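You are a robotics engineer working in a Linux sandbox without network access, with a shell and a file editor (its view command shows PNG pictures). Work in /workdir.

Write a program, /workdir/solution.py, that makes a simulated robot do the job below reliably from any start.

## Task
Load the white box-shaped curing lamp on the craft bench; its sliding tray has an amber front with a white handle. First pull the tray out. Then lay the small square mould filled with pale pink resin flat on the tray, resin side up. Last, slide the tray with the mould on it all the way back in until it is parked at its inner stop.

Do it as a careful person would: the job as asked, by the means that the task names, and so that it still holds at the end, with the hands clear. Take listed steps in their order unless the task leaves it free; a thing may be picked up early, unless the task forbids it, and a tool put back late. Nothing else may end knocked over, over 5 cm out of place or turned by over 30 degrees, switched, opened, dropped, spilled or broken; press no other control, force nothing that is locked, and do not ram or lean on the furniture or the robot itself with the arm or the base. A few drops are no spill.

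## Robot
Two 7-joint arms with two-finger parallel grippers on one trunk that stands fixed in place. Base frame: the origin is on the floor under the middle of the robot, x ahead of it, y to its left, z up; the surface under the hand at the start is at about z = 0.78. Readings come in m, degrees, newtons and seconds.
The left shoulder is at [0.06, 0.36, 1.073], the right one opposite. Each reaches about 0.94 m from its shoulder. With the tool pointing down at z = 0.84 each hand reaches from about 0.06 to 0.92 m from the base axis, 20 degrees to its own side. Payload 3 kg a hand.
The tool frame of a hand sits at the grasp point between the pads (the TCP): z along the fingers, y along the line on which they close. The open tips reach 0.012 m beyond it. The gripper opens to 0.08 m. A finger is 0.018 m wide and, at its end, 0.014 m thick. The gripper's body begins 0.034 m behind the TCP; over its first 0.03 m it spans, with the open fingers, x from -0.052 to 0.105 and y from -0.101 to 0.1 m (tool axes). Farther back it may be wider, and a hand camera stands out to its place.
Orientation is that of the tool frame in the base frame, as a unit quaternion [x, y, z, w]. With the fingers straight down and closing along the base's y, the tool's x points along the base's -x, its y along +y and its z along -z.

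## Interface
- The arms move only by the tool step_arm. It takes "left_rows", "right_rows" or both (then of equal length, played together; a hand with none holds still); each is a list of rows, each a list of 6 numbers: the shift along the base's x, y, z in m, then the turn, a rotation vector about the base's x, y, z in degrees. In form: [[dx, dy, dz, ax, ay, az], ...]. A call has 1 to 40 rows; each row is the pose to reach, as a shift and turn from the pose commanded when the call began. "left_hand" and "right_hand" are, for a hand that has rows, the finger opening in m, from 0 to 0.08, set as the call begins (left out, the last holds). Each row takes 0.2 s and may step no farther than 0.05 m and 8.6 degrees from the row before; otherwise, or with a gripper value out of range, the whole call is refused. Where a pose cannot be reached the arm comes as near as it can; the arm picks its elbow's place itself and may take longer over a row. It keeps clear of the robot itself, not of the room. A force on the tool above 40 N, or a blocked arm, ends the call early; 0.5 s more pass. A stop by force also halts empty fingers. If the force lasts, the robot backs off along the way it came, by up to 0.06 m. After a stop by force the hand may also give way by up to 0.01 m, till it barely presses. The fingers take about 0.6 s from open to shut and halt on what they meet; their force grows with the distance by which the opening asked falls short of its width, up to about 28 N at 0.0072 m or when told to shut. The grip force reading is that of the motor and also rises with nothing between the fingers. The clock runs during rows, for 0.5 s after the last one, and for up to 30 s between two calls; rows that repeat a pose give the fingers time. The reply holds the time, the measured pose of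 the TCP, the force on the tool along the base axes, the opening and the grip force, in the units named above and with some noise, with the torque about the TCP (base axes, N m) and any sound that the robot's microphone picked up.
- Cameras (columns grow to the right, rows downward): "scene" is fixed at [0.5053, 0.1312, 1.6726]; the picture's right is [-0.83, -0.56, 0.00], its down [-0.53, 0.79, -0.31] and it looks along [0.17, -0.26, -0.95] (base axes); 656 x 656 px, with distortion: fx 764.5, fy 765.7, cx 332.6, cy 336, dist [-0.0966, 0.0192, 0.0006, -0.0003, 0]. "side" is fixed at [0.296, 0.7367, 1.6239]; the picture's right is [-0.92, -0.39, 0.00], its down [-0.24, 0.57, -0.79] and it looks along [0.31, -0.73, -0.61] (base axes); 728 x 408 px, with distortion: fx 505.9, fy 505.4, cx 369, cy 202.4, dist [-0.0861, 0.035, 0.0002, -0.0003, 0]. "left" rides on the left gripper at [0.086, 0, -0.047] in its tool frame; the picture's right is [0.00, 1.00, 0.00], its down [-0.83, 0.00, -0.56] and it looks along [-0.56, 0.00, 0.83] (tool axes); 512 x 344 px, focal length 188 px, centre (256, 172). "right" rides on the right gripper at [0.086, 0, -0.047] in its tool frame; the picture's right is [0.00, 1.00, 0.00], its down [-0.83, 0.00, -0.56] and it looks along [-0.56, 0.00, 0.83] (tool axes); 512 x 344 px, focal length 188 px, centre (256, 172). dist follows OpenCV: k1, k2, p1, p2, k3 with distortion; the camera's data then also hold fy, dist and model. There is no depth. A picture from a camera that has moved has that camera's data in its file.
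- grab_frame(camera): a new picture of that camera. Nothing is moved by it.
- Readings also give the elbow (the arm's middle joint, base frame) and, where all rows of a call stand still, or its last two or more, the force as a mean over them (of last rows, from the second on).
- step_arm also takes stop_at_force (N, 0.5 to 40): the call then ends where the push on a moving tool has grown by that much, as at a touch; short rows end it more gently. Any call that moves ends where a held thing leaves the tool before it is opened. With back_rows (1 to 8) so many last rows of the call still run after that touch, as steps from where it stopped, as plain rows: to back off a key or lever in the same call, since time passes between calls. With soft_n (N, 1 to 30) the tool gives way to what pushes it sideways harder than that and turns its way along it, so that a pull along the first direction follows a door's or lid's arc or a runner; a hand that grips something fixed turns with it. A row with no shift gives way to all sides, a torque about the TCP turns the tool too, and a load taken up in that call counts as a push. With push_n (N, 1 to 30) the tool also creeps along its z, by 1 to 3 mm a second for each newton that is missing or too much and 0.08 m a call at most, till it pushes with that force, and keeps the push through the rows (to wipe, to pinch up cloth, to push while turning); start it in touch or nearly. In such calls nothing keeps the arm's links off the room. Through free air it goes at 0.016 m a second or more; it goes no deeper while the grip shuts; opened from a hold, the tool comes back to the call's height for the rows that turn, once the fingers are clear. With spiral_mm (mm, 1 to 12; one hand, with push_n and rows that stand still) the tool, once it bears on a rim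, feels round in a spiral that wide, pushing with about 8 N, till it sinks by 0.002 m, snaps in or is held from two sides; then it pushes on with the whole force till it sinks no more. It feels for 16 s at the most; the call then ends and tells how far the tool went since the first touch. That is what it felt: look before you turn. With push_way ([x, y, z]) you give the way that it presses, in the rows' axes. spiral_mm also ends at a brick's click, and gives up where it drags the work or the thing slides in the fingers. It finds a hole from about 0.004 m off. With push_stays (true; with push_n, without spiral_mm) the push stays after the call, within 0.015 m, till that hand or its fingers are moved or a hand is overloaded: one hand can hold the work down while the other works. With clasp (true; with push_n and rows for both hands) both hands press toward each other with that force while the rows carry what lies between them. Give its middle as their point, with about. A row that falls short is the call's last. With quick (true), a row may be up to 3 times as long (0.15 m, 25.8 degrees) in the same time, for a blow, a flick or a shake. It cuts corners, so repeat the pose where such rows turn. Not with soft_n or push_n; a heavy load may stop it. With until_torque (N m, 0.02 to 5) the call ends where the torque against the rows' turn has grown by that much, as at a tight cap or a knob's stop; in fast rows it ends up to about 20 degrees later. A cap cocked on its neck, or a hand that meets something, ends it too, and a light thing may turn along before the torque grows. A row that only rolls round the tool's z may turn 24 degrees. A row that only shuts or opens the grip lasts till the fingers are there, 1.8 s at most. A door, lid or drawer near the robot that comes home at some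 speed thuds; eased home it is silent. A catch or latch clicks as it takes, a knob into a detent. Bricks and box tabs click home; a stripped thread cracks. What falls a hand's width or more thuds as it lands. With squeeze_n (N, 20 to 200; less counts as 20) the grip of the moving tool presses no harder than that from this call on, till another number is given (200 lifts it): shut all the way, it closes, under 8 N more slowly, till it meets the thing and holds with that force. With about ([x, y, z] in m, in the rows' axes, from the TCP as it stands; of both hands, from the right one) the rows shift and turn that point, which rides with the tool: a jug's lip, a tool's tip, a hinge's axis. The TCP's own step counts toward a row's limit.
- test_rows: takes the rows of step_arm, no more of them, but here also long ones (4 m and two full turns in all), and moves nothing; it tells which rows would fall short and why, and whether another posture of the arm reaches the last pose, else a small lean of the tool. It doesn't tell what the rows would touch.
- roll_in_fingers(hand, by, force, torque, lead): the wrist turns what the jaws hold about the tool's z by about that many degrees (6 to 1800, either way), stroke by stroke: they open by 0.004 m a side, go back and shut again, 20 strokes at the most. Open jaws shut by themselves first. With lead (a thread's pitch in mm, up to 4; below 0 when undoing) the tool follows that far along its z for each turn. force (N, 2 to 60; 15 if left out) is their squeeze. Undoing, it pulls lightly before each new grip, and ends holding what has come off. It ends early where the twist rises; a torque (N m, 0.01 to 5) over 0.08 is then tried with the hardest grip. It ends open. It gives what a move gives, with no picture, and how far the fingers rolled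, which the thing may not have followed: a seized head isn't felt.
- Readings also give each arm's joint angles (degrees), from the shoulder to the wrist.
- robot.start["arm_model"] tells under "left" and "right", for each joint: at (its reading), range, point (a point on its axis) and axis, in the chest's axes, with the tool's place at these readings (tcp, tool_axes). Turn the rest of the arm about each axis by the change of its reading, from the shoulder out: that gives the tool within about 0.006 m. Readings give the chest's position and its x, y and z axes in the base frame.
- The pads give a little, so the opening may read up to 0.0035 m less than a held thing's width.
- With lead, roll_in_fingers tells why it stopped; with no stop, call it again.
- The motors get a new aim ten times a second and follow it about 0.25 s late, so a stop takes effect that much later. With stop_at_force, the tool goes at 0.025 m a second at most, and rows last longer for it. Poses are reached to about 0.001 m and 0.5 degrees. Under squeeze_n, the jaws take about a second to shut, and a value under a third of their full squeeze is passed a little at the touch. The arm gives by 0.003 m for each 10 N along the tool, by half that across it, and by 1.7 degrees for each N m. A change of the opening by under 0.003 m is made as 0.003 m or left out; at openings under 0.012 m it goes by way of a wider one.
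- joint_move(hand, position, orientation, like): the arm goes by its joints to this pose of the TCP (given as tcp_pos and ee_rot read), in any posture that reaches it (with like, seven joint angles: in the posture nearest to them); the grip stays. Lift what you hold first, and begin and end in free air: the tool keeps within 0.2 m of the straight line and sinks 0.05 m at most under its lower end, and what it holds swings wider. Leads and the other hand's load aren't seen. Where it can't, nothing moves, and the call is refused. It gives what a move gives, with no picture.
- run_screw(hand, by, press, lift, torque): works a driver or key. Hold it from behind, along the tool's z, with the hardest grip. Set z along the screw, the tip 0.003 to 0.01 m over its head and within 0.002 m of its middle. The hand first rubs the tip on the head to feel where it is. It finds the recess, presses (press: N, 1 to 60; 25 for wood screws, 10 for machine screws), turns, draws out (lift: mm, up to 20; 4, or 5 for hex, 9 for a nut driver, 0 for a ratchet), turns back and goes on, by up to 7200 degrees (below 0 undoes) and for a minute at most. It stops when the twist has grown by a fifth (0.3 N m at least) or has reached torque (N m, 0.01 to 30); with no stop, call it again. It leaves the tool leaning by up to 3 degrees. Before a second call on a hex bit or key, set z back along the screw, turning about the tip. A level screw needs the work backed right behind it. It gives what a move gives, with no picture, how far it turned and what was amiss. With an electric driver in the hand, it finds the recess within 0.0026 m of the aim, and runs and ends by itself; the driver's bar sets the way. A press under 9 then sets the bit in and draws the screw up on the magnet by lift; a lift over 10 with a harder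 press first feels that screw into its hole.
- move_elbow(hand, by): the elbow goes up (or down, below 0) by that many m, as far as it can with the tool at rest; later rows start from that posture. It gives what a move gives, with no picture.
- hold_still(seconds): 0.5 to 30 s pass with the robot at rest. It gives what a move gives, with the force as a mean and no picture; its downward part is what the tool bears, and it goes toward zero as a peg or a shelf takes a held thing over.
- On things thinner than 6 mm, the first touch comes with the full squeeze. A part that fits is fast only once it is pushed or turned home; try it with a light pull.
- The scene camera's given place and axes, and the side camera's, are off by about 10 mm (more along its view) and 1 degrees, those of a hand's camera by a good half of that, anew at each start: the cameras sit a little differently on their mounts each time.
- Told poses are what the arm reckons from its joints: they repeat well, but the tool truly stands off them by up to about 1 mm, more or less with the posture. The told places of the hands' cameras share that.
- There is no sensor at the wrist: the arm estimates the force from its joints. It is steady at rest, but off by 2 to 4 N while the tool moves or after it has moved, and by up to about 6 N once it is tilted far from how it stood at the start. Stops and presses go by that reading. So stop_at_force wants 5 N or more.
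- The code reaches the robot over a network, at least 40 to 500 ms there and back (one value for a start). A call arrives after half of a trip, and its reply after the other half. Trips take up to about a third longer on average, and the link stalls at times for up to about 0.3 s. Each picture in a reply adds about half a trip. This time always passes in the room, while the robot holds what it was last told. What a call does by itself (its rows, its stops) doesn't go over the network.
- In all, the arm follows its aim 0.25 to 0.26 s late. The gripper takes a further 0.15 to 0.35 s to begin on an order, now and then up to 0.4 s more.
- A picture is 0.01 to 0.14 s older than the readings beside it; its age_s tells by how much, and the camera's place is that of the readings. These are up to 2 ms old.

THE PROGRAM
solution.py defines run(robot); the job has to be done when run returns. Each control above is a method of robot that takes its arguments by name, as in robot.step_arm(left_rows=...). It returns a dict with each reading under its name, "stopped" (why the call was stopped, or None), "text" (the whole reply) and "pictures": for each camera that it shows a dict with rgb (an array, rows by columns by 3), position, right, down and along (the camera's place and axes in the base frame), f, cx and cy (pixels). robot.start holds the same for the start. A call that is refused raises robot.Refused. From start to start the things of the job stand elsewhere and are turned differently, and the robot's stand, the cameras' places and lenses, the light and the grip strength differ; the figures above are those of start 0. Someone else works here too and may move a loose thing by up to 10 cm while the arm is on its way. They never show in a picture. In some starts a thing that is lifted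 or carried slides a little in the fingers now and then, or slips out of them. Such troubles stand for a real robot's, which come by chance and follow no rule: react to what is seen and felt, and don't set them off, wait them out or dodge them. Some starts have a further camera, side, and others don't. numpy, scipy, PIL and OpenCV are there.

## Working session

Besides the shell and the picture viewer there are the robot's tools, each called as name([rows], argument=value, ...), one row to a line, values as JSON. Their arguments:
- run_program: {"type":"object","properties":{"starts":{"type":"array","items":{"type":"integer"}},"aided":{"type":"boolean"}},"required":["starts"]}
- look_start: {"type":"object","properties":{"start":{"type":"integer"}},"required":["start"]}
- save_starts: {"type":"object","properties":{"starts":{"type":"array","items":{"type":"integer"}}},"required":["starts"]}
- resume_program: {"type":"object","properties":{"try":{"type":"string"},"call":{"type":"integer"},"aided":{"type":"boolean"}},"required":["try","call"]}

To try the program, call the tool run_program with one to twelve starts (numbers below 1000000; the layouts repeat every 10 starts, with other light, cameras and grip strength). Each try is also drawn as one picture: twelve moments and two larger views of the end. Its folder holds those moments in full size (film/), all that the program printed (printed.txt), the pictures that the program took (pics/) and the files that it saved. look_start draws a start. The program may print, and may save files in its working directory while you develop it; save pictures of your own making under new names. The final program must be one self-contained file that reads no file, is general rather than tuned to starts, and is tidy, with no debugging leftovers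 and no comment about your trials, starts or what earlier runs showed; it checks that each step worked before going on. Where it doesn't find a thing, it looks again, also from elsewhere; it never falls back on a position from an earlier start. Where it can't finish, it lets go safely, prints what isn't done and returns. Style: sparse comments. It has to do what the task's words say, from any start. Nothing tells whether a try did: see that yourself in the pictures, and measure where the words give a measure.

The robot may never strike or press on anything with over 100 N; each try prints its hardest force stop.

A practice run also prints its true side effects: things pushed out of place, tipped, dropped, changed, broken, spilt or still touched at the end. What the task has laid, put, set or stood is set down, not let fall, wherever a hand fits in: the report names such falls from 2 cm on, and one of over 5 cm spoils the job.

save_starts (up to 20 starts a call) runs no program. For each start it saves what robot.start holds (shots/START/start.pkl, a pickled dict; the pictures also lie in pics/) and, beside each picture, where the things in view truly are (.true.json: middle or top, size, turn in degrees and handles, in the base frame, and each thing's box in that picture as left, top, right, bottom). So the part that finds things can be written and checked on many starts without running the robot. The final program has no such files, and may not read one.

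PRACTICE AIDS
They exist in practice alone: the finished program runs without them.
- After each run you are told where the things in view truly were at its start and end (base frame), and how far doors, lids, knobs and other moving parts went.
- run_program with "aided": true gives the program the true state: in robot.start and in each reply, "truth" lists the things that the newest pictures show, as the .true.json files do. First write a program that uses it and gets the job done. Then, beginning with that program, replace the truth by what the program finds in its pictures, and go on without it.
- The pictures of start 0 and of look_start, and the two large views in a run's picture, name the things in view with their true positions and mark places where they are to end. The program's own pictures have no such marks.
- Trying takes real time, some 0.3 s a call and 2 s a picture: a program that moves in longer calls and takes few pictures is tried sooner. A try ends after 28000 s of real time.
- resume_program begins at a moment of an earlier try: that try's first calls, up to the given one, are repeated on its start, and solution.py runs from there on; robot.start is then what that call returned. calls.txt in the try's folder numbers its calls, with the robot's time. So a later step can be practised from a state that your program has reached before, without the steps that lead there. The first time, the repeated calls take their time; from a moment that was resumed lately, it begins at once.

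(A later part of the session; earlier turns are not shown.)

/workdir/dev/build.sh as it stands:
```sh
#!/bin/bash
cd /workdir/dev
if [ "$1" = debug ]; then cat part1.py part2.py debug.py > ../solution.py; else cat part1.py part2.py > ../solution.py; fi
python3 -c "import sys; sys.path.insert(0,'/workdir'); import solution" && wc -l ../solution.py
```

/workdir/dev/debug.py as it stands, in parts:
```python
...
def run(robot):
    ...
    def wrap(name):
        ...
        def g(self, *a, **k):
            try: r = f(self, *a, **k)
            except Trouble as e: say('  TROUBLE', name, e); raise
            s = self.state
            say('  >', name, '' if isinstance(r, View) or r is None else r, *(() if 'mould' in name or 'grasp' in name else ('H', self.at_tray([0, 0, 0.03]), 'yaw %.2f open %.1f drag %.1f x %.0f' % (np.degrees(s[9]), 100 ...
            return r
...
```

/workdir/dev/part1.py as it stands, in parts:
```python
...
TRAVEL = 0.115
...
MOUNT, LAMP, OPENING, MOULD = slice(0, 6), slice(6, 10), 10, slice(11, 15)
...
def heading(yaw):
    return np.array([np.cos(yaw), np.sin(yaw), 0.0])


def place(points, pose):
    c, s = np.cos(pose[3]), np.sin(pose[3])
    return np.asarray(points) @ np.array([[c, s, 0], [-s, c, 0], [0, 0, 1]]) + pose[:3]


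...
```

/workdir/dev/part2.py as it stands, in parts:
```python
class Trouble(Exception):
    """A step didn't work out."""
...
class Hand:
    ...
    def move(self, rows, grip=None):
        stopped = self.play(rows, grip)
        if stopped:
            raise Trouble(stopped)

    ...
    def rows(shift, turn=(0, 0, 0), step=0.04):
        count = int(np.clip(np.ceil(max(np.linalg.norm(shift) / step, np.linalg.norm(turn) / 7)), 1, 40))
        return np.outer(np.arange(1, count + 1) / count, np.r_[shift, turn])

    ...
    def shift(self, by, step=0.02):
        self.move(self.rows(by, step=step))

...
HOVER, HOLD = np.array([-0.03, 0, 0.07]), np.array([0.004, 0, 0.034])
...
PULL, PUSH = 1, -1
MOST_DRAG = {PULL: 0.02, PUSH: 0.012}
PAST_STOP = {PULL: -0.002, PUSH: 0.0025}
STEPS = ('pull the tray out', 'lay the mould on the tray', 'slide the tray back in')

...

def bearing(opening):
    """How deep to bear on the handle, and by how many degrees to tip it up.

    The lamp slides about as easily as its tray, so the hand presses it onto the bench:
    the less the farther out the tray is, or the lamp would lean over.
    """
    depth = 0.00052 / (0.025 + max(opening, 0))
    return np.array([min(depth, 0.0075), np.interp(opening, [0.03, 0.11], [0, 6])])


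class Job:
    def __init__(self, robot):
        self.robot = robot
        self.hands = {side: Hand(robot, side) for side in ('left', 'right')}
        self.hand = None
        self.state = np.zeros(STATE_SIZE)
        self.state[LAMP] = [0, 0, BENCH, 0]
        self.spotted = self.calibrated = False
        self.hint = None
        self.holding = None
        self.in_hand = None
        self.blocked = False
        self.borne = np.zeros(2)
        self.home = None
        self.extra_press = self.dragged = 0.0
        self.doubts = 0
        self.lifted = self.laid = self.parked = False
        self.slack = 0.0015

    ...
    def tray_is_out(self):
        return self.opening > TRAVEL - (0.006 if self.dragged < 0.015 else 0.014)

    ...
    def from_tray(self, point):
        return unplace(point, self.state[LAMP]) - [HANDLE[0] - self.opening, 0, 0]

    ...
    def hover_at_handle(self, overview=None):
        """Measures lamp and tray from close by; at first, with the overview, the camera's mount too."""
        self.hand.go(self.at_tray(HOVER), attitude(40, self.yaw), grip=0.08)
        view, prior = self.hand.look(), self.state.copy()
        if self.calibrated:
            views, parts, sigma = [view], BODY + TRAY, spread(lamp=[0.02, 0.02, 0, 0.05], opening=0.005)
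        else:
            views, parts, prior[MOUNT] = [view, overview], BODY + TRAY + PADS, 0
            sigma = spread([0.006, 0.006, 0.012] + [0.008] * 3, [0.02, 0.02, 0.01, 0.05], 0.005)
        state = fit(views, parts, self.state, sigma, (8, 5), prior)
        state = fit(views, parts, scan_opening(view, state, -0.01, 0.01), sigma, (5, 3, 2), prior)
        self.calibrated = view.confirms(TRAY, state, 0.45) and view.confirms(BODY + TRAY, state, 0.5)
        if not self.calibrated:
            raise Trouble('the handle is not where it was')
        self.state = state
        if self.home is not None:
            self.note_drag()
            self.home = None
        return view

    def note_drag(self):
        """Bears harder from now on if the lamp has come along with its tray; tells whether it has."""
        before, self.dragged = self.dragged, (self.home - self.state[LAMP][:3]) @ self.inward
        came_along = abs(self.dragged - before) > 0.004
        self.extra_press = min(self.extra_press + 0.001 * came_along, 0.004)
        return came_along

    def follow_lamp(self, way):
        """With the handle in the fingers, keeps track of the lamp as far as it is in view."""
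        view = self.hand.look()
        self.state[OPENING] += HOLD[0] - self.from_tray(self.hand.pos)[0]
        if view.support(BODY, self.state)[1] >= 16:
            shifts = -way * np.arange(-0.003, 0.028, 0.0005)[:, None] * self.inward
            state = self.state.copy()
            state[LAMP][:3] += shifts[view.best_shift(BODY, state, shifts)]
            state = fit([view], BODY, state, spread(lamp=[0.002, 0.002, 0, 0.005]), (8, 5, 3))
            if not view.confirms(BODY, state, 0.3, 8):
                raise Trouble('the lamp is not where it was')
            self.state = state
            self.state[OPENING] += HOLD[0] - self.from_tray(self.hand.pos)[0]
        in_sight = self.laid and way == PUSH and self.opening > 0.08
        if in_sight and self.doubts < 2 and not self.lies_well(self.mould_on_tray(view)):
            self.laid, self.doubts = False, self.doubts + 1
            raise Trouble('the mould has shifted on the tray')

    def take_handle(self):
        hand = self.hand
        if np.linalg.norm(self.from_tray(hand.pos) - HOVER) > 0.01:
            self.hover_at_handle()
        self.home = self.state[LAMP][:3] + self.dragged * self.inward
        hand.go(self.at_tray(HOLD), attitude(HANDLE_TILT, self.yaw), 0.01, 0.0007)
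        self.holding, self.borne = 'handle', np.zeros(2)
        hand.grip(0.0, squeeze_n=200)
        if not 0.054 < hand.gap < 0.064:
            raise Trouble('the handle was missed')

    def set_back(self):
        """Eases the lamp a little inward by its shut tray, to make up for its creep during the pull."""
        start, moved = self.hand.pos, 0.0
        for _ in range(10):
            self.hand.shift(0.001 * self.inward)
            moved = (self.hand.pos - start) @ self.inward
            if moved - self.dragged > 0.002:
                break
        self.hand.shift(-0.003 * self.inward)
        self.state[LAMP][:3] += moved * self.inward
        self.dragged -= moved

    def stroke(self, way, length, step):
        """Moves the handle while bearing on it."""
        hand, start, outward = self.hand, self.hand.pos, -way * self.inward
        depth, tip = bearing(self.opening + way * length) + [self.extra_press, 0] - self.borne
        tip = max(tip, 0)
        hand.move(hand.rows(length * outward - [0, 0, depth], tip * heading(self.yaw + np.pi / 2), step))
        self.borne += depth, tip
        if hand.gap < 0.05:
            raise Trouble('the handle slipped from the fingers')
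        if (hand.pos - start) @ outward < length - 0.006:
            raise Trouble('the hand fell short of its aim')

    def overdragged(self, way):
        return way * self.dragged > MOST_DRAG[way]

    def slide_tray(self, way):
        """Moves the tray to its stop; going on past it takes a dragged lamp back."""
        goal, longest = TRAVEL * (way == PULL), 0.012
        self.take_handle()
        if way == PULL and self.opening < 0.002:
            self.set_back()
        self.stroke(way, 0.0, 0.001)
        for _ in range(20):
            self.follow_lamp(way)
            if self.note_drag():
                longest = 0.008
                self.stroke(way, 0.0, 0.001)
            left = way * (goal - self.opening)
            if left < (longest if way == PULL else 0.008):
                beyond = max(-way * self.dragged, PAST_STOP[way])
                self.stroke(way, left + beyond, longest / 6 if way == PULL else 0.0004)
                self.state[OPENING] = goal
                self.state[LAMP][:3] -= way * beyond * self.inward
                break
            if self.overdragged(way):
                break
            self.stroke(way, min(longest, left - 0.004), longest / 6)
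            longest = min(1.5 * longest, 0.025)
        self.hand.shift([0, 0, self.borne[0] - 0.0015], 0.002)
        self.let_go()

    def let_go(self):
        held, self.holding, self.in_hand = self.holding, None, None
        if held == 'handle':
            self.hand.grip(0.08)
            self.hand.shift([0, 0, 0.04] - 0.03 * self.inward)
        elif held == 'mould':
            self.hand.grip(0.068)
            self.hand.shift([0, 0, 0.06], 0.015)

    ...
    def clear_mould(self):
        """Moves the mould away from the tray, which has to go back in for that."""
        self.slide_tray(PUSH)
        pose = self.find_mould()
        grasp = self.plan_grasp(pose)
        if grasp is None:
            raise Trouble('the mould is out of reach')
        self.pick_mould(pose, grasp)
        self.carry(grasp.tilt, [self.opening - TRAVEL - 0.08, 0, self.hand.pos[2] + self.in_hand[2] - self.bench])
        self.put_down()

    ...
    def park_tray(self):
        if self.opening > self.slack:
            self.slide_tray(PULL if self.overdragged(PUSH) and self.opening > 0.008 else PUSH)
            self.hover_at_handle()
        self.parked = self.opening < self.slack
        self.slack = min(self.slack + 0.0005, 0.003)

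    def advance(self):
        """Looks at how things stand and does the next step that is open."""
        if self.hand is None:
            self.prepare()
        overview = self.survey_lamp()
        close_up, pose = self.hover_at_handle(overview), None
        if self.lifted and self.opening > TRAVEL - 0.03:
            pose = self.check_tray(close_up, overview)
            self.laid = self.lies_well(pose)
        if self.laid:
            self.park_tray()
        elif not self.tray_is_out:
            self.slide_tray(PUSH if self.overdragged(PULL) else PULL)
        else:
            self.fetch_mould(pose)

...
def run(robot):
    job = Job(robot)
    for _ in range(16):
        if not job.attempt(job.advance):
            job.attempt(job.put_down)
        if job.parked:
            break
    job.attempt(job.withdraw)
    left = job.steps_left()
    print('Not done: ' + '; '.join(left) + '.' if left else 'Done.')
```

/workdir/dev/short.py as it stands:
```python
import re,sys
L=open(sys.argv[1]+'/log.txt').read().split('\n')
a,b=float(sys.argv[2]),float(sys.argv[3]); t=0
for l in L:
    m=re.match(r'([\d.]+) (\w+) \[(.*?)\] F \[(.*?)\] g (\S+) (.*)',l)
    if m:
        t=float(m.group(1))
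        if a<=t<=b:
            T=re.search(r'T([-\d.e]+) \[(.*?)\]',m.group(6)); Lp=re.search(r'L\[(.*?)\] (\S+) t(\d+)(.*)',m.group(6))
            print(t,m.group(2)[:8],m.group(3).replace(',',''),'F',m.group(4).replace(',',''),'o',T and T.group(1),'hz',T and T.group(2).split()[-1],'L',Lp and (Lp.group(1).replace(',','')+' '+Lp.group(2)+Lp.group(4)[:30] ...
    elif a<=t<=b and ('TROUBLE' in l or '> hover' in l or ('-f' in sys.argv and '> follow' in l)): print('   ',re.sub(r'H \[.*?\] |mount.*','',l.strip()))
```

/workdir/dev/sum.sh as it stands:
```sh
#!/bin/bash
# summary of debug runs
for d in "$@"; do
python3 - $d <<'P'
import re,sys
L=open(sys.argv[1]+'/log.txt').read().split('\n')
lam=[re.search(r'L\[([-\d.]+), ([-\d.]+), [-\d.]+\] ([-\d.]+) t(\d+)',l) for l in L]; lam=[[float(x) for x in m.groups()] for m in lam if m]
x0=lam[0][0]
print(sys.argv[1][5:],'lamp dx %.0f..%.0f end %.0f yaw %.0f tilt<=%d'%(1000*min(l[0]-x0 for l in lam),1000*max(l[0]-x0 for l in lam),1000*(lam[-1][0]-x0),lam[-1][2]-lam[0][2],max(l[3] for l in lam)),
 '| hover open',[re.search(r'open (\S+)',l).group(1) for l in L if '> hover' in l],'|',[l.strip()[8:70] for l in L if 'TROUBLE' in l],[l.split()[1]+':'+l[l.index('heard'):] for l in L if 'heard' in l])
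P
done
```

```bash
cd /workdir && python3 - <<'P'
s=open('dev/part2.py').read()
def sub(a,b):
    global s
    assert s.count(a)==1,(s.count(a),a)
    s=s.replace(a,b)
def between(a,b,new):
    global s
    i=s.index(a); k=s.index(b,i); s=s[:i]+new+s[k:]
sub('''MOST_DRAG = {PULL: 0.02, PUSH: 0.012}
PAST_STOP = {PULL: -0.002, PUSH: 0.0025}
''','''MOST_DRAG = {PULL: 0.0008, PUSH: 0.003}
''')
sub("min(depth, 0.0075)","min(depth, 0.008)")
sub("        self.extra_press = self.dragged = 0.0\n","        self.dragged = 0.0\n")
sub("TRAVEL - (0.006 if self.dragged < 0.015 else 0.014)","TRAVEL - 0.007")
between("        if self.home is not None:\n            self.note_drag()","    def follow_lamp",'''        self.note_drag()
        self.home = None
        return view

    def note_drag(self):
        """Keeps count of how far the hand has dragged the lamp outward."""
        if self.home is not None:
            self.dragged = (self.home - self.state[LAMP][:3]) @ self.inward

''')
sub("np.arange(-0.003, 0.028, 0.0005)","np.arange(-0.003, 0.024, 0.0005)")
sub('''            self.state[OPENING] += HOLD[0] - self.from_tray(self.hand.pos)[0]
        in_sight''','''            self.state[OPENING] += HOLD[0] - self.from_tray(self.hand.pos)[0]
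            self.note_drag()
        in_sight''')
between("    def set_back(self):","    def let_go(self):",'''    def stroke(self, way, length, step):
        """Moves the handle while bearing on it."""
        hand, start, outward = self.hand, self.hand.pos, -way * self.inward
        depth, tip = bearing(self.opening + way * length) - self.borne
        tip = max(tip, 0)
        hand.move(hand.rows(length * outward - [0, 0, depth], tip * heading(self.yaw + np.pi / 2), step))
        self.borne += depth, tip
        if hand.gap < 0.05:
            raise Trouble('the handle slipped from the fingers')
        if (hand.pos - start) @ outward < length - 0.007:
            raise Trouble('the hand fell short of its aim')

    def ease_off(self):
        self.hand.shift([0, 0, self.borne[0] - 0.001], 0.002)
        self.borne[0] = 0.001

    def set_back(self, way):
        """Returns a lamp that has come along: with no weight on it, it slides before a stiff tray does."""
        hand, back = self.hand, way * self.inward
        aim = hand.pos + (way * self.dragged + 0.002) * back
        self.ease_off()
        for _ in range(4):
            short = (aim - hand.pos) @ back
            if short > 0.0006:
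                hand.shift(short * back, 0.002)
        self.follow_lamp(-way)

    def slide_tray(self, way):
        """Moves the tray to its stop in short strokes, keeping the lamp in its place."""
        self.take_handle()
        gentle = True
        for _ in range(30):
            if way * self.dragged > MOST_DRAG[way]:
                self.set_back(way)
            left = TRAVEL - 0.001 - self.opening if way == PULL else self.opening - 0.006
            if left < 0.003:
                break
            if self.borne[0] < 0.002:
                self.stroke(way, 0.0, 0.002)
            longest = 0.008 if gentle else np.interp(self.opening, [0.03, 0.07], [0.02, 0.012])
            before = self.dragged
            self.stroke(way, min(longest, left), 0.0012 if gentle else 0.003)
            self.follow_lamp(way)
            gentle = abs(self.dragged - before) > 0.004
        if way == PUSH and self.opening < 0.009:
            self.seat_tray()
        self.ease_off()
        self.let_go()

    def seat_tray(self):
        """Eases the tray against its inner stop and a little beyond, which also takes a dragged lamp back."""
        beyond = max(self.dragged, 0.0025)
        self.stroke(PUSH, 0.0, 0.002)
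        self.stroke(PUSH, self.opening + beyond, 0.0004)
        self.state[OPENING] = 0
        self.state[LAMP][:3] += beyond * self.inward

''')
sub("self.slide_tray(PULL if self.overdragged(PUSH) and self.opening > 0.008 else PUSH)","self.slide_tray(PUSH)")
sub("self.slide_tray(PUSH if self.overdragged(PULL) else PULL)","self.slide_tray(PULL)")
open('dev/part2.py','w').write(s)
d=open('dev/debug.py').read()
d=d.replace("drag %.1f x %.0f'","drag %.1f'").replace(", 1000 * self.extra_press","")
open('dev/debug.py','w').write(d)
P
dev/build.sh debug
```

```text
1030 ../solution.py
```

run_program(starts=[28,3], aided=true)

```text
start 28: the program ran to its end; ended at 4038 s after 3256 calls; force stops 0; side effects: none; picture: runs/024_start28/film.png
truly, at the start (base frame, m): curing tray middle [0.944, -0.05, 0.797], slid to 0.0 (shut 0.0, open 0.115); filled resin mould middle [0.554, -0.043, 0.785], turned -21.0 degrees; heart bead board middle [0.702, 0.175, 0.783], turned -76.0 degrees; label roll middle [0.738, 0.268, 0.805], turned -90.0 degrees; label roll middle [0.688, 0.32, 0.805], turned -90.0 degrees; fish bead board middle [0.722, 0.075, 0.783], turned -109.0 degrees; heat press heat dial middle [0.832, 0.176, 0.838], turned to 0.0 degrees (shut 0.0, open 180.0); spent label roll middle [0.698, 0.388, 0.805], turned -90.0 degrees; heat press switch middle [0.824, 0.315, 0.83], turned to -0.0 degrees (shut 0.0, open 20.0); brooch middle [0.692, -0.27, 0.785], turned -90.0 degrees; rubber stamp middle [0.695, -0.36, 0.812], turned -112.0 degrees; bangle middle [0.74, -0.2, 0.786], turned -90.0 degrees; pin back middle [0.71, 0.475, 0.786], turned -90.0 degrees; heat press middle [0.933, 0.24, 0.821], turned -90.0 degrees; ink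 pad middle [0.78, -0.38, 0.787], turned -81.0 degrees; ultrasonic cleaner start button middle [0.864, -0.328, 0.828], slid to -0.0 (shut 0.0, open 0.002)
truly, at the end (base frame, m): curing tray middle [0.872, -0.057, 0.797], slid to 0.0681 (shut 0.0, open 0.115); filled resin mould middle [0.554, -0.043, 0.785], turned -21.0 degrees; curing tray bed top [0.893, -0.059, 0.789], turned -93.0 degrees; fish bead board middle [0.722, 0.075, 0.783], turned -109.0 degrees; bangle middle [0.74, -0.2, 0.786], turned -90.0 degrees; heart bead board middle [0.702, 0.175, 0.783], turned -76.0 degrees; brooch middle [0.692, -0.27, 0.785], turned -90.0 degrees; uv lamp start button middle [0.938, -0.106, 0.865], slid to -0.0 (shut 0.0, open 0.002); heat press heat dial middle [0.832, 0.176, 0.838], turned to 0.0 degrees (shut 0.0, open 180.0); uv lamp middle [0.981, -0.064, 0.822], turned -93.0 degrees; rubber stamp middle [0.695, -0.36, 0.812], turned -112.0 degrees; label roll middle [0.738, 0.268, 0.805], turned -90.0 degrees; spent label roll middle [0.698, 0.388, 0.805], turned -90.0 degrees; label roll middle [0.688, 0.32, 0.805], turned -90.0 degrees; ultrasonic cleaner start button middle [0.864, -0.328, 0.828], slid to -0.0 (shut 0.0, open 0.002); pin back middle [0.71, 0.475, 0.786], turned -90.0 degrees
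truly, parts that move: curing tray slides from 0 (shut) to 115 (open) mm: 0 at the start, 0 to 108 on the way, 68.1 at the end; heat press heat dial turns from 0 (shut) to 180 (open) degrees: 0 at the start, 0 to 0 on the way, 0 at the end; heat press switch turns from 0 (shut) to 20 (open) degrees: -0 at the start, -0 to -0 on the way, -0 at the end; ultrasonic cleaner start button slides from 0 (shut) to 2 (open) mm: -0 at the start, -0 to -0 on the way, -0 at the end; press lever turns from 0 (shut) to 32 (open) degrees: -0 at the start, -0 to -0 on the way, -0 at the end; ultrasonic cleaner lid turns from 0 (shut) to 100 (open) degrees: -0 at the start, -0 to -0 on the way, -0 at the end; uv lamp start button slides from 0 (shut) to 2 (open) mm: -0 at the start, -0 to -0 on the way, -0 at the end
Not done: pull the tray out; lay the mould on the tray; slide the tray back in.

start 3: the program ran to its end; ended at 3703 s after 3367 calls; force stops 0; side effects: none; picture: runs/024_start3/film.png
truly, at the start (base frame, m): curing tray middle [0.894, -0.05, 0.797], slid to 0.0 (shut 0.0, open 0.115); filled resin mould middle [0.46, -0.019, 0.785], turned 148.0 degrees; curing tray bed top [0.915, -0.05, 0.789], turned -90.0 degrees; heart bead board middle [0.652, 0.175, 0.783], turned -76.0 degrees; label roll middle [0.688, 0.268, 0.805], turned -90.0 degrees; fish bead board middle [0.672, 0.075, 0.783], turned -109.0 degrees; label roll middle [0.638, 0.32, 0.805], turned -90.0 degrees; heat press heat dial middle [0.782, 0.176, 0.838], turned to 0.0 degrees (shut 0.0, open 180.0); rubber stamp middle [0.645, -0.36, 0.812], turned -112.0 degrees; brooch middle [0.642, -0.27, 0.785], turned -90.0 degrees; heat press switch middle [0.774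, 0.315, 0.83], turned to -0.0 degrees (shut 0.0, open 20.0); spent label roll middle [0.648, 0.388, 0.805], turned -90.0 degrees; ink pad middle [0.73, -0.38, 0.787], turned -81.0 degrees; bangle middle [0.69, -0.2, 0.786], turned -90.0 degrees; order card middle [0.69, -0.5, 0.78], turned -90.0 degrees; ultrasonic cleaner start button middle [0.814, -0.328, 0.828], slid to -0.0 (shut 0.0, open 0.002)
truly, at the end (base frame, m): curing tray middle [0.821, -0.052, 0.797], slid to 0.0666 (shut 0.0, open 0.115); filled resin mould middle [0.46, -0.019, 0.785], turned 148.0 degrees; curing tray bed top [0.842, -0.052, 0.789], turned -92.0 degrees; fish bead board middle [0.672, 0.075, 0.783], turned -109.0 degrees; bangle middle [0.69, -0.2, 0.786], turned -90.0 degrees; heart bead board middle [0.652, 0.175, 0.783], turned -76.0 degrees; brooch middle [0.642, -0.27, 0.785], turned -90.0 degrees; uv lamp start button middle [0.887, -0.099, 0.865], slid to -0.0 (shut 0.0, open 0.002); heat press heat dial middle [0.782, 0.176, 0.838], turned to 0.0 degrees (shut 0.0, open 180.0); spent label roll middle [0.648, 0.388, 0.805], turned -90.0 degrees; label roll middle [0.638, 0.32, 0.805], turned -90.0 degrees; uv lamp middle [0.929, -0.055, 0.822], turned -92.0 degrees; rubber stamp middle [0.645, -0.36, 0.812], turned -112.0 degrees; pin back middle [0.66, 0.475, 0.786], turned -90.0 degrees; label roll middle [0.688, 0.268, 0.805], turned -90.0 degrees; press lever middle [0.783, 0.58, 0.996], turned to -0.0 degrees (shut 0.0, open 32.0)
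truly, parts that move: curing tray slides from 0 (shut) to 115 (open) mm: 0 at the start, 0 to 100 on the way, 66.6 at the end; heat press heat dial turns from 0 (shut) to 180 (open) degrees: 0 at the start, 0 to 0 on the way, 0 at the end; heat press switch turns from 0 (shut) to 20 (open) degrees: -0 at the start, -0 to -0 on the way, -0 at the end; ultrasonic cleaner start button slides from 0 (shut) to 2 (open) mm: -0 at the start, -0 to -0 on the way, -0 at the end; press lever turns from 0 (shut) to 32 (open) degrees: -0 at the start, -0 to -0 on the way, -0 at the end; calculator clear key slides from 0 (shut) to 2 (open) mm: -0 at the start, -0 to -0 on the way, -0 at the end; ultrasonic cleaner lid turns from 0 (shut) to 100 (open) degrees: -0 at the start, -0 to -0 on the way, -0 at the end; uv lamp start button slides from 0 (shut) to 2 (open) mm: -0 at the start, -0 to -0 on the way, -0 at the end
Not done: pull the tray out; lay the mould on the tray; slide the tray back in.
```

```bash
cd /workdir && dev/sum.sh runs/024*; python3 dev/short.py runs/024_start28 17 85 -f | cut -c1-110 | head -60
```

```text
024_start28 lamp dx -7..3 end -4 yaw -3 tilt<=2 | hover open ['0.2', '107.1', '103.5', '100.2', '96.6', '94.0', '88.8', '87.8', '83.7', '83.2', '81.9', '76.1', '73.5', '72.5', '71.4', '69.2'] | [] []
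024_start3 lamp dx -13..3 end -6 yaw -2 tilt<=1 | hover open ['0.1', '0.4', '92.9', '91.3', '89.0', '86.6', '84.5', '82.2', '78.3', '77.4', '76.4', '74.3', '73.4', '71.1', '69.8', '67.8', '67.4'] | [] []
17.9 take_han 0.8864 -0.051 0.8138 F -2.3 -1.9 1.2 o 0.0 hz 0.81 L 0.985 -0.05 0.822 -90.0 
18.9 take_han 0.8864 -0.0509 0.8147 F -0.9 -2.2 -0.4 o -0.0 hz 0.81 L 0.985 -0.05 0.822 -90.0 
21.1 grip 0.8864 -0.051 0.8148 F -0.9 -2.3 -0.4 o 0.0 hz 0.81 L 0.985 -0.05 0.822 -90.0 
22.6 stroke 0.8864 -0.051 0.8147 F -7.2 -5.8 10.7 o -0.0 hz 0.81 L 0.985 -0.05 0.822 -90.0 
24.8 stroke 0.8803 -0.0509 0.8147 F 3.9 -4.7 9.4 o 0.0059 hz 0.81 L 0.985 -0.05 0.822 -90.0 
    > follow_lamp  yaw -0.48 open 6.1 drag -0.2 
27.4 stroke 0.8607 -0.051 0.8148 F 5.2 -5.0 9.4 o 0.0254 hz 0.81 L 0.985 -0.05 0.822 -90.0 
    > follow_lamp  yaw -0.44 open 25.8 drag -0.3 
30.0 stroke 0.8405 -0.051 0.8136 F 3.7 -3.9 8.5 o 0.0449 hz 0.809 L 0.984 -0.05 0.823 -90.0 
    > follow_lamp  yaw -0.42 open 45.0 drag 0.8 
32.4 stroke 0.8236 -0.0505 0.8139 F 4.5 -2.5 6.9 o 0.0608 hz 0.809 L 0.983 -0.051 0.823 -91.0 
    > follow_lamp  yaw -0.48 open 61.2 drag 1.4 
34.1 ease_off 0.8223 -0.0501 0.8149 F 3.7 -2.1 0.8 o 0.0619 hz 0.81 L 0.983 -0.051 0.822 -91.0 
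35.5 set_back 0.8241 -0.0499 0.8148 F -6.0 -3.6 3.4 o 0.0606 hz 0.81 L 0.984 -0.051 0.822 -91.0 
36.7 set_back 0.8268 -0.0493 0.8151 F -5.2 -4.4 2.5 o 0.0589 hz 0.81 L 0.985 -0.051 0.822 -91.0 
    > follow_lamp  yaw -0.50 open 59.3 drag 0.2 
38.5 stroke 0.8279 -0.0494 0.815 F -6.7 -4.8 8.7 o 0.0578 hz 0.81 L 0.985 -0.051 0.822 -91.0 
40.3 stroke 0.8161 -0.0496 0.8132 F 4.6 -1.7 6.0 o 0.0684 hz 0.808 L 0.984 -0.051 0.823 -91.0 
    > follow_lamp  yaw -0.48 open 68.9 drag 1.3 
42.1 ease_off 0.8156 -0.0495 0.8151 F 3.6 -1.5 0.7 o 0.0696 hz 0.81 L 0.984 -0.051 0.822 -91.0 
43.3 set_back 0.8169 -0.0491 0.8152 F -5.7 -3.5 2.7 o 0.0688 hz 0.81 L 0.985 -0.051 0.822 -91.0 
44.5 set_back 0.8194 -0.049 0.8153 F -5.1 -2.5 3.0 o 0.0663 hz 0.81 L 0.985 -0.051 0.822 -91.0 
    > follow_lamp  yaw -0.50 open 66.8 drag 0.0 
46.3 stroke 0.8197 -0.049 0.8148 F -5.8 -3.3 8.5 o 0.0658 hz 0.81 L 0.985 -0.051 0.822 -91.0 
48.0 stroke 0.8101 -0.0492 0.8136 F 4.9 -1.7 5.0 o 0.0744 hz 0.808 L 0.984 -0.051 0.823 -91.0 
    > follow_lamp  yaw -0.47 open 75.1 drag 1.1 
49.6 ease_off 0.8096 -0.0493 0.8151 F 2.2 -1.3 2.3 o 0.0752 hz 0.81 L 0.984 -0.051 0.822 -91.0 
50.9 set_back 0.8105 -0.0494 0.8151 F -5.0 -1.8 2.5 o 0.0744 hz 0.81 L 0.984 -0.051 0.822 -91.0 
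52.0 set_back 0.8124 -0.0492 0.8151 F -5.3 -2.6 1.8 o 0.073 hz 0.81 L 0.985 -0.051 0.822 -91.0 
53.0 set_back 0.8135 -0.049 0.8153 F -4.5 -3.6 2.1 o 0.0721 hz 0.81 L 0.985 -0.051 0.822 -91.0 
    > follow_lamp  yaw -0.50 open 72.7 drag 0.1 
54.8 stroke 0.814 -0.0492 0.8145 F -5.3 -3.2 8.3 o 0.0714 hz 0.809 L 0.985 -0.051 0.822 -91.0 
56.6 stroke 0.8052 -0.0487 0.8141 F 4.7 -0.6 3.1 o 0.0794 hz 0.809 L 0.984 -0.051 0.823 -91.0 
    > follow_lamp  yaw -0.49 open 80.1 drag 1.0 
58.2 ease_off 0.805 -0.0488 0.8154 F 3.1 -0.4 1.8 o 0.0802 hz 0.81 L 0.984 -0.051 0.822 -91.0 
59.4 set_back 0.8051 -0.0488 0.8154 F -5.2 -1.5 1.7 o 0.08 hz 0.81 L 0.984 -0.051 0.822 -91.0 
60.6 set_back 0.8078 -0.0488 0.8153 F -5.4 -3.1 3.2 o 0.0776 hz 0.81 L 0.985 -0.051 0.822 -91.0 
    > follow_lamp  yaw -0.49 open 78.2 drag 0.3 
62.5 stroke 0.8084 -0.0486 0.8146 F -6.8 -1.8 8.8 o 0.0766 hz 0.809 L 0.984 -0.051 0.822 -91.0 
64.3 stroke 0.7991 -0.0493 0.8129 F 2.2 -1.0 4.8 o 0.0847 hz 0.808 L 0.983 -0.051 0.823 -91.0 
    > follow_lamp  yaw -0.47 open 85.5 drag 1.6 
65.9 ease_off 0.7991 -0.0491 0.8154 F 3.6 -0.7 1.7 o 0.085 hz 0.81 L 0.984 -0.051 0.822 -91.0 
67.1 set_back 0.7996 -0.0489 0.8155 F -4.1 -2.8 2.7 o 0.0848 hz 0.81 L 0.984 -0.051 0.822 -91.0 
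68.3 set_back 0.8025 -0.0491 0.8152 F -6.2 -2.1 2.2 o 0.0822 hz 0.81 L 0.984 -0.051 0.822 -91.0 
    > follow_lamp  yaw -0.49 open 83.4 drag 0.4 
69.8 stroke 0.8032 -0.0489 0.8146 F -5.8 -2.4 7.0 o 0.0812 hz 0.809 L 0.984 -0.051 0.822 -91.0 
71.7 stroke 0.7938 -0.0489 0.813 F 5.1 0.2 4.8 o 0.09 hz 0.807 L 0.983 -0.051 0.823 -91.0 
    > follow_lamp  yaw -0.48 open 91.2 drag 1.3 
73.3 ease_off 0.7938 -0.049 0.8151 F 4.9 -0.4 3.4 o 0.0907 hz 0.81 L 0.984 -0.051 0.822 -91.0 
74.4 set_back 0.7939 -0.049 0.8153 F -3.8 -1.9 4.4 o 0.0907 hz 0.81 L 0.984 -0.051 0.822 -91.0 
75.6 set_back 0.7966 -0.0486 0.8152 F -7.0 -3.1 4.9 o 0.088 hz 0.81 L 0.984 -0.051 0.822 -91.0 
    > follow_lamp  yaw -0.48 open 89.0 drag 0.6 
77.2 stroke 0.797 -0.0487 0.8142 F -6.9 -1.8 8.3 o 0.0872 hz 0.809 L 0.984 -0.051 0.823 -91.0 
79.0 stroke 0.7884 -0.0487 0.8132 F 3.9 -1.5 3.7 o 0.0951 hz 0.807 L 0.983 -0.051 0.823 -91.0 
    > follow_lamp  yaw -0.48 open 96.4 drag 1.5 
80.6 ease_off 0.7881 -0.0489 0.8157 F 4.1 -0.6 2.9 o 0.0957 hz 0.81 L 0.984 -0.051 0.822 -91.0 
81.8 set_back 0.789 -0.0488 0.8154 F -5.5 -2.7 5.1 o 0.0952 hz 0.81 L 0.984 -0.051 0.822 -91.0 
83.0 set_back 0.7922 -0.0488 0.8154 F -5.6 -2.1 3.6 o 0.0919 hz 0.81 L 0.984 -0.051 0.822 -91.0 
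    > follow_lamp  yaw -0.48 open 93.2 drag 0.9 
84.6 stroke 0.7922 -0.0489 0.8137 F -5.1 -3.3 6.5 o 0.0916 hz 0.808 L 0.983 -0.051 0.823 -91.0 
```

```bash
cd /workdir && python3 - <<'P'
s=open('dev/part2.py').read()
def sub(a,b):
    global s
    assert s.count(a)==1,(s.count(a),a)
    s=s.replace(a,b)
def between(a,b,new):
    global s
    i=s.index(a); k=s.index(b,i); s=s[:i]+new+s[k:]
sub('''MOST_DRAG = {PULL: 0.0008, PUSH: 0.003}
''','''MOST_DRAG = {PULL: 0.0005, PUSH: 0.0035}
ARM_GIVE = 0.002
''')
between("def bearing(opening):","class Job:",'''def bearing(openings):
    """How deep to bear on the handle, and by how many degrees to tip it up.

    The lamp slides about as easily as its tray, so the hand presses it onto the bench:
    the less the farther out the tray is, or the lamp would lean over.
    """
    depths = 0.0005 / (0.025 + np.maximum(openings, 0))
    return np.minimum(depths, 0.008), np.interp(openings, [0.03, 0.11], [0, 6])


''')
sub("        self.borne = np.zeros(2)\n        self.home = None\n        self.dragged = 0.0\n        self.doubts = 0\n","        self.home = None\n        self.tipped = self.dragged = 0.0\n        self.doubts = self.stalls = 0\n")
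sub("self.holding, self.borne = 'handle', np.zeros(2)","self.holding, self.tipped = 'handle', 0.0")
sub("np.arange(-0.003, 0.024, 0.0005)","np.arange(-0.003, 0.028, 0.0005)")
between("    def stroke(self, way, length, step):","    def let_go(self):",'''    def stroke(self, way, length, step, lifted=False):
        """Bears on the handle (or lifts it a little), moves it, and takes the load off again."""
        hand, start, outward = self.hand, self.hand.pos, -way * self.inward
        far = length + ARM_GIVE
        gone = np.r_[0, np.linspace(0, far, min(int(far / step), 34) + 2), far, length]
        depths, tips = bearing(self.opening + way * gone)
        if lifted:
            depths[:], tips[:] = -0.002, 0
        depths[-1] = 0
        tips = np.maximum.accumulate(np.maximum(tips - self.tipped, 0))
        # Square to the outstretched arm, so that bearing down doesn't also shove the tray.
        down = [-0.26, 0.1 * hand.sign, -1]
        hand.move(np.c_[np.outer(gone, outward) + np.outer(depths, down), np.outer(tips, heading(self.yaw + np.pi / 2))])
        self.tipped += tips[-1]
        if hand.gap < 0.05:
            raise Trouble('the handle slipped from the fingers')
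        if (hand.pos - start) @ outward < length - 0.007:
            raise Trouble('the hand fell short of its aim')

    def slide_tray(self, way):
        """Moves the tray to its stop in strokes, and sets the lamp back whenever it has come along."""
        self.take_handle()
        first, gentle = self.opening, True
        for _ in range(20):
            if way * self.dragged > MOST_DRAG[way]:
                self.stroke(-way, way * self.dragged + 0.002, 0.002, lifted=True)
                self.follow_lamp(-way)
            left = TRAVEL - 0.001 - self.opening if way == PULL else self.opening - 0.006
            if left < 0.003:
                break
            longest, step = (0.01, 0.0015) if gentle else (0.024, 0.005)
            before = self.dragged
            self.stroke(way, left / np.ceil(left / longest), step)
            self.follow_lamp(way)
            gentle = abs(self.dragged - before) > 0.005
        self.stalls += left > 0.003 and way * (self.opening - first) < 0.003
        if way == PUSH and self.opening < 0.009:
            self.seat_tray()
        self.let_go()

    def seat_tray(self):
        """Eases the tray against its inner stop and a little beyond, which also takes a dragged lamp back."""
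        beyond = max(self.dragged, 0.002)
        self.stroke(PUSH, self.opening + beyond, 0.0004)
        self.state[OPENING] = 0
        self.state[LAMP][:3] += beyond * self.inward

''')
sub("        if job.parked:\n            break","        if job.parked or job.stalls > 1:\n            break")
open('dev/part2.py','w').write(s)
P
dev/build.sh debug
```

```text
1020 ../solution.py
```

run_program(starts=[28,3], aided=true)

```text
start 28: the program ran to its end; ended at 125 s after 80 calls; force stops 0; side effects: none; picture: runs/025_start28/film.png
truly, at the start (base frame, m): curing tray middle [0.944, -0.05, 0.797], slid to 0.0 (shut 0.0, open 0.115); filled resin mould middle [0.554, -0.043, 0.785], turned -21.0 degrees; heart bead board middle [0.702, 0.175, 0.783], turned -76.0 degrees; label roll middle [0.738, 0.268, 0.805], turned -90.0 degrees; label roll middle [0.688, 0.32, 0.805], turned -90.0 degrees; fish bead board middle [0.722, 0.075, 0.783], turned -109.0 degrees; heat press heat dial middle [0.832, 0.176, 0.838], turned to 0.0 degrees (shut 0.0, open 180.0); spent label roll middle [0.698, 0.388, 0.805], turned -90.0 degrees; heat press switch middle [0.824, 0.315, 0.83], turned to -0.0 degrees (shut 0.0, open 20.0); brooch middle [0.692, -0.27, 0.785], turned -90.0 degrees; rubber stamp middle [0.695, -0.36, 0.812], turned -112.0 degrees; bangle middle [0.74, -0.2, 0.786], turned -90.0 degrees; pin back middle [0.71, 0.475, 0.786], turned -90.0 degrees; heat press middle [0.933, 0.24, 0.821], turned -90.0 degrees; ink pad middle [0.78, -0.38, 0.787], turned -81.0 degrees; ultrasonic cleaner start button middle [0.864, -0.328, 0.828], slid to -0.0 (shut 0.0, open 0.002)
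truly, at the end (base frame, m): curing tray middle [0.947, -0.051, 0.797], slid to 0.0 (shut 0.0, open 0.115); filled resin mould middle [0.987, -0.051, 0.794], turned -2.0 degrees; fish bead board middle [0.722, 0.075, 0.783], turned -109.0 degrees; uv lamp start button middle [0.946, -0.096, 0.865], slid to -0.0 (shut 0.0, open 0.002); bangle middle [0.74, -0.2, 0.786], turned -90.0 degrees; heat press heat dial middle [0.832, 0.176, 0.838], turned to 0.0 degrees (shut 0.0, open 180.0); heart bead board middle [0.702, 0.175, 0.783], turned -76.0 degrees; uv lamp middle [0.988, -0.052, 0.822], turned -92.0 degrees; brooch middle [0.692, -0.27, 0.785], turned -90.0 degrees; ultrasonic cleaner start button middle [0.864, -0.328, 0.828], slid to -0.0 (shut 0.0, open 0.002); ultrasonic cleaner lid middle [0.944, -0.3, 0.869], turned to -0.0 degrees (shut 0.0, open 100.0); label roll middle [0.738, 0.268, 0.805], turned -90.0 degrees; rubber stamp middle [0.695, -0.36, 0.812], turned -112.0 degrees; ultrasonic cleaner middle [0.94, -0.3, 0.823], turned -90.0 degrees; spent label roll middle [0.698, 0.388, 0.805], turned -90.0 degrees; label roll middle [0.688, 0.32, 0.805], turned -90.0 degrees
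truly, parts that move: curing tray slides from 0 (shut) to 115 (open) mm: 0 at the start, 0 to 111.4 on the way, 0 at the end; heat press heat dial turns from 0 (shut) to 180 (open) degrees: 0 at the start, 0 to 0 on the way, 0 at the end; heat press switch turns from 0 (shut) to 20 (open) degrees: -0 at the start, -0 to -0 on the way, -0 at the end; ultrasonic cleaner start button slides from 0 (shut) to 2 (open) mm: -0 at the start, -0 to -0 on the way, -0 at the end; press lever turns from 0 (shut) to 32 (open) degrees: -0 at the start, -0 to -0 on the way, -0 at the end; ultrasonic cleaner lid turns from 0 (shut) to 100 (open) degrees: -0 at the start, -0 to -0 on the way, -0 at the end; uv lamp start button slides from 0 (shut) to 2 (open) mm: -0 at the start, -0 to -0 on the way, -0 at the end
Done.

start 3: the program ran to its end; ended at 124 s after 87 calls; force stops 0; side effects: none; picture: runs/025_start3/film.png
truly, at the start (base frame, m): curing tray middle [0.894, -0.05, 0.797], slid to 0.0 (shut 0.0, open 0.115); filled resin mould middle [0.46, -0.019, 0.785], turned 148.0 degrees; curing tray bed top [0.915, -0.05, 0.789], turned -90.0 degrees; heart bead board middle [0.652, 0.175, 0.783], turned -76.0 degrees; label roll middle [0.688, 0.268, 0.805], turned -90.0 degrees; fish bead board middle [0.672, 0.075, 0.783], turned -109.0 degrees; label roll middle [0.638, 0.32, 0.805], turned -90.0 degrees; heat press heat dial middle [0.782, 0.176, 0.838], turned to 0.0 degrees (shut 0.0, open 180.0); rubber stamp middle [0.645, -0.36, 0.812], turned -112.0 degrees; brooch middle [0.642, -0.27, 0.785], turned -90.0 degrees; heat press switch middle [0.774, 0.315, 0.83], turned to -0.0 degrees (shut 0.0, open 20.0); spent label roll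 middle [0.648, 0.388, 0.805], turned -90.0 degrees; ink pad middle [0.73, -0.38, 0.787], turned -81.0 degrees; bangle middle [0.69, -0.2, 0.786], turned -90.0 degrees; order card middle [0.69, -0.5, 0.78], turned -90.0 degrees; ultrasonic cleaner start button middle [0.814, -0.328, 0.828], slid to -0.0 (shut 0.0, open 0.002)
truly, at the end (base frame, m): curing tray middle [0.892, -0.049, 0.797], slid to 0.0 (shut 0.0, open 0.115); filled resin mould middle [0.925, -0.05, 0.794], turned 180.0 degrees; curing tray bed top [0.913, -0.05, 0.789], turned -91.0 degrees; fish bead board middle [0.672, 0.075, 0.783], turned -109.0 degrees; uv lamp start button middle [0.893, -0.094, 0.865], slid to -0.0 (shut 0.0, open 0.002); bangle middle [0.69, -0.2, 0.786], turned -90.0 degrees; heat press heat dial middle [0.782, 0.176, 0.838], turned to 0.0 degrees (shut 0.0, open 180.0); heart bead board middle [0.652, 0.175, 0.783], turned -76.0 degrees; uv lamp middle [0.933, -0.05, 0.822], turned -91.0 degrees; brooch middle [0.642, -0.27, 0.785], turned -90.0 degrees; spent label roll middle [0.648, 0.388, 0.805], turned -90.0 degrees; label roll middle [0.638, 0.32, 0.805], turned -90.0 degrees; ultrasonic cleaner start button middle [0.814, -0.328, 0.828], slid to -0.0 (shut 0.0, open 0.002); ultrasonic cleaner lid middle [0.894, -0.3, 0.869], turned to -0.0 degrees (shut 0.0, open 100.0); label roll middle [0.688, 0.268, 0.805], turned -90.0 degrees; rubber stamp middle [0.645, -0.36, 0.812], turned -112.0 degrees
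truly, parts that move: curing tray slides from 0 (shut) to 115 (open) mm: 0 at the start, 0 to 110.7 on the way, 0 at the end; heat press heat dial turns from 0 (shut) to 180 (open) degrees: 0 at the start, 0 to 0 on the way, 0 at the end; heat press switch turns from 0 (shut) to 20 (open) degrees: -0 at the start, -0 to -0 on the way, -0 at the end; ultrasonic cleaner start button slides from 0 (shut) to 2 (open) mm: -0 at the start, -0 to -0 on the way, -0 at the end; press lever turns from 0 (shut) to 32 (open) degrees: -0 at the start, -0 to -0 on the way, -0 at the end; calculator clear key slides from 0 (shut) to 2 (open) mm: -0 at the start, -0 to -0 on the way, -0 at the end; ultrasonic cleaner lid turns from 0 (shut) to 100 (open) degrees: -0 at the start, -0 to -0 on the way, -0 at the end; uv lamp start button slides from 0 (shut) to 2 (open) mm: -0 at the start, -0 to -0 on the way, -0 at the end
Done.
```

```bash
cd /workdir && dev/sum.sh runs/025*; python3 dev/short.py runs/025_start28 20 160 -f | grep "stroke\|follow" | cut -c1-110 | head -44
```

```text
025_start28 lamp dx -2..3 end 3 yaw -2 tilt<=0 | hover open ['0.2', '111.5', '111.6', '0.1'] | [] ['stroke:heard: thud']
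025_start3 lamp dx -2..5 end -2 yaw -1 tilt<=0 | hover open ['0.1', '0.5', '110.8', '110.9', '0.3'] | [] ['stroke:heard: thud']
22.9 stroke 0.8755 -0.0504 0.8148 F -3.7 -2.8 -0.6 o 0.0105 hz 0.81 L 0.986 -0.05 0.822 -90.0 
    > follow_lamp  yaw -0.74 open 11.5 drag -0.6 
26.0 stroke 0.8548 -0.0498 0.8148 F -3.8 -3.1 -0.1 o 0.0312 hz 0.81 L 0.986 -0.05 0.822 -90.0 
    > follow_lamp  yaw -0.81 open 32.2 drag -0.6 
29.0 stroke 0.8345 -0.0491 0.8149 F -3.6 -2.5 1.4 o 0.0513 hz 0.81 L 0.986 -0.05 0.822 -91.0 
    > follow_lamp  yaw -0.85 open 52.4 drag -0.5 
32.0 stroke 0.8143 -0.0487 0.8152 F -2.4 -1.6 1.4 o 0.0711 hz 0.81 L 0.985 -0.05 0.822 -91.0 
    > follow_lamp  yaw -0.84 open 72.4 drag -0.3 
35.0 stroke 0.7934 -0.0485 0.8153 F -1.8 -1.2 0.8 o 0.0896 hz 0.81 L 0.983 -0.051 0.822 -91.0 
    > follow_lamp  yaw -0.87 open 91.5 drag 1.5 
37.6 stroke 0.7986 -0.0492 0.8154 F 0.5 -1.8 1.7 o 0.0888 hz 0.81 L 0.988 -0.051 0.822 -91.0 
    > follow_lamp  yaw -0.89 open 90.8 drag -3.0 
40.8 stroke 0.7742 -0.0488 0.8155 F -2.2 -1.5 0.6 o 0.1114 hz 0.81 L 0.986 -0.051 0.822 -91.0 
    > follow_lamp  yaw -0.89 open 113.2 drag -1.0 
91.9 stroke 0.7863 -0.0477 0.8162 F 0.2 -0.1 0.5 o 0.1016 hz 0.81 L 0.986 -0.052 0.822 -91.0 
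    > follow_lamp  yaw -1.21 open 101.7 drag -1.3 
95.2 stroke 0.8096 -0.0486 0.8163 F -2.7 -1.2 2.3 o 0.0782 hz 0.81 L 0.986 -0.052 0.822 -91.0 
    > follow_lamp  yaw -1.24 open 78.1 drag -1.1 
98.1 stroke 0.8278 -0.0491 0.8163 F -3.9 -2.5 3.9 o 0.0599 hz 0.81 L 0.986 -0.052 0.822 -91.0 
    > follow_lamp  yaw -1.24 open 59.8 drag -1.0 
101.0 stroke 0.8458 -0.0494 0.8162 F -0.4 -2.4 2.3 o 0.0422 hz 0.81 L 0.986 -0.052 0.822 -91.0 
    > follow_lamp  yaw -1.30 open 41.7 drag -0.8 
103.9 stroke 0.8632 -0.05 0.8163 F -1.0 -2.8 4.4 o 0.0246 hz 0.81 L 0.986 -0.052 0.822 -91.0 
    > follow_lamp  yaw -1.81 open 24.4 drag -1.0 
106.9 stroke 0.8817 -0.0504 0.8163 F -1.8 -1.9 2.7 o 0.0061 hz 0.81 L 0.986 -0.052 0.822 -91.0 
    > follow_lamp  yaw -1.85 open 5.8 drag -0.9 
113.9 stroke 0.8895 -0.0501 0.816 F -5.7 -1.9 2.7 o -0.0 hz 0.81 L 0.988 -0.052 0.822 -92.0  heard: thud
```

```bash
cd /workdir && python3 dev/short.py runs/025_start3 10 160 -f | grep "stroke\|follow\|hover_at_h" | cut -c1-110 | head -44
```

```text
    > hover_at_handle  yaw -0.06 open 0.1 drag 0.0 
    > hover_at_handle  yaw -0.10 open 0.5 drag 0.0 
24.5 stroke 0.824 -0.0496 0.8152 F -2.6 -0.3 0.7 o 0.011 hz 0.81 L 0.935 -0.05 0.822 -90.0 
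    > follow_lamp  yaw -0.32 open 11.2 drag 0.4 
27.2 stroke 0.8036 -0.0496 0.8151 F -3.3 -0.3 -0.5 o 0.0314 hz 0.81 L 0.935 -0.05 0.822 -90.0 
    > follow_lamp  yaw -0.36 open 31.5 drag 0.5 
29.6 stroke 0.8082 -0.0494 0.8153 F 1.7 1.0 -1.1 o 0.0313 hz 0.81 L 0.94 -0.049 0.822 -90.0 
    > follow_lamp  yaw -0.27 open 31.4 drag -4.0 
32.3 stroke 0.7863 -0.0492 0.8153 F -0.1 -0.1 -0.5 o 0.0531 hz 0.81 L 0.939 -0.049 0.822 -90.0 
    > follow_lamp  yaw -0.40 open 53.0 drag -3.6 
35.0 stroke 0.7657 -0.0494 0.8154 F -2.3 -0.5 -0.5 o 0.0723 hz 0.81 L 0.938 -0.049 0.822 -90.0 
    > follow_lamp  yaw -0.42 open 72.9 drag -2.9 
37.7 stroke 0.7452 -0.0489 0.8155 F -3.5 0.7 -0.3 o 0.0916 hz 0.81 L 0.937 -0.05 0.822 -90.0 
    > follow_lamp  yaw -0.44 open 92.3 drag -1.9 
40.4 stroke 0.7237 -0.0492 0.8154 F 0.9 -0.4 -0.6 o 0.1107 hz 0.81 L 0.935 -0.05 0.822 -90.0 
    > follow_lamp  yaw -0.44 open 111.3 drag 0.6 
42.7 stroke 0.7279 -0.0492 0.8157 F 0.9 0.4 -0.8 o 0.1106 hz 0.81 L 0.939 -0.05 0.822 -90.0 
    > follow_lamp  yaw -0.43 open 111.5 drag -3.7 
    > hover_at_handle  yaw -0.46 open 110.8 drag -3.6 
    > hover_at_handle  yaw -0.44 open 110.9 drag -3.6 
90.9 stroke 0.7231 -0.0484 0.8161 F -1.4 0.6 -0.2 o 0.1107 hz 0.81 L 0.933 -0.05 0.822 -91.0 
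    > follow_lamp  yaw -0.45 open 110.6 drag 1.9 
94.2 stroke 0.7331 -0.0485 0.8166 F 0.0 1.6 0.5 o 0.101 hz 0.81 L 0.933 -0.05 0.822 -91.0 
    > follow_lamp  yaw -0.45 open 100.7 drag 1.8 
97.1 stroke 0.7566 -0.0486 0.8168 F 0.0 -0.1 2.1 o 0.0775 hz 0.81 L 0.933 -0.05 0.822 -91.0 
    > follow_lamp  yaw -0.45 open 76.8 drag 2.2 
100.0 stroke 0.7803 -0.049 0.8167 F -0.8 0.0 0.5 o 0.0539 hz 0.81 L 0.933 -0.05 0.822 -91.0 
    > follow_lamp  yaw -0.45 open 53.1 drag 2.2 
103.0 stroke 0.8031 -0.0492 0.8166 F 0.4 0.4 2.1 o 0.0309 hz 0.81 L 0.933 -0.05 0.822 -91.0 
    > follow_lamp  yaw -0.64 open 30.3 drag 2.2 
105.3 stroke 0.8152 -0.0495 0.8167 F -0.3 0.1 1.4 o 0.0189 hz 0.81 L 0.933 -0.05 0.822 -91.0 
    > follow_lamp  yaw -0.69 open 18.2 drag 2.2 
107.6 stroke 0.8276 -0.0494 0.8163 F -0.7 0.1 1.6 o 0.0064 hz 0.81 L 0.933 -0.05 0.822 -91.0 
    > follow_lamp  yaw -0.72 open 5.5 drag 2.4 
114.3 stroke 0.8343 -0.0494 0.8163 F -3.4 -0.4 3.1 o -0.0 hz 0.81 L 0.933 -0.05 0.822 -91.0  heard: thud
    > hover_at_handle  yaw -0.62 open 0.3 drag 1.7 
```

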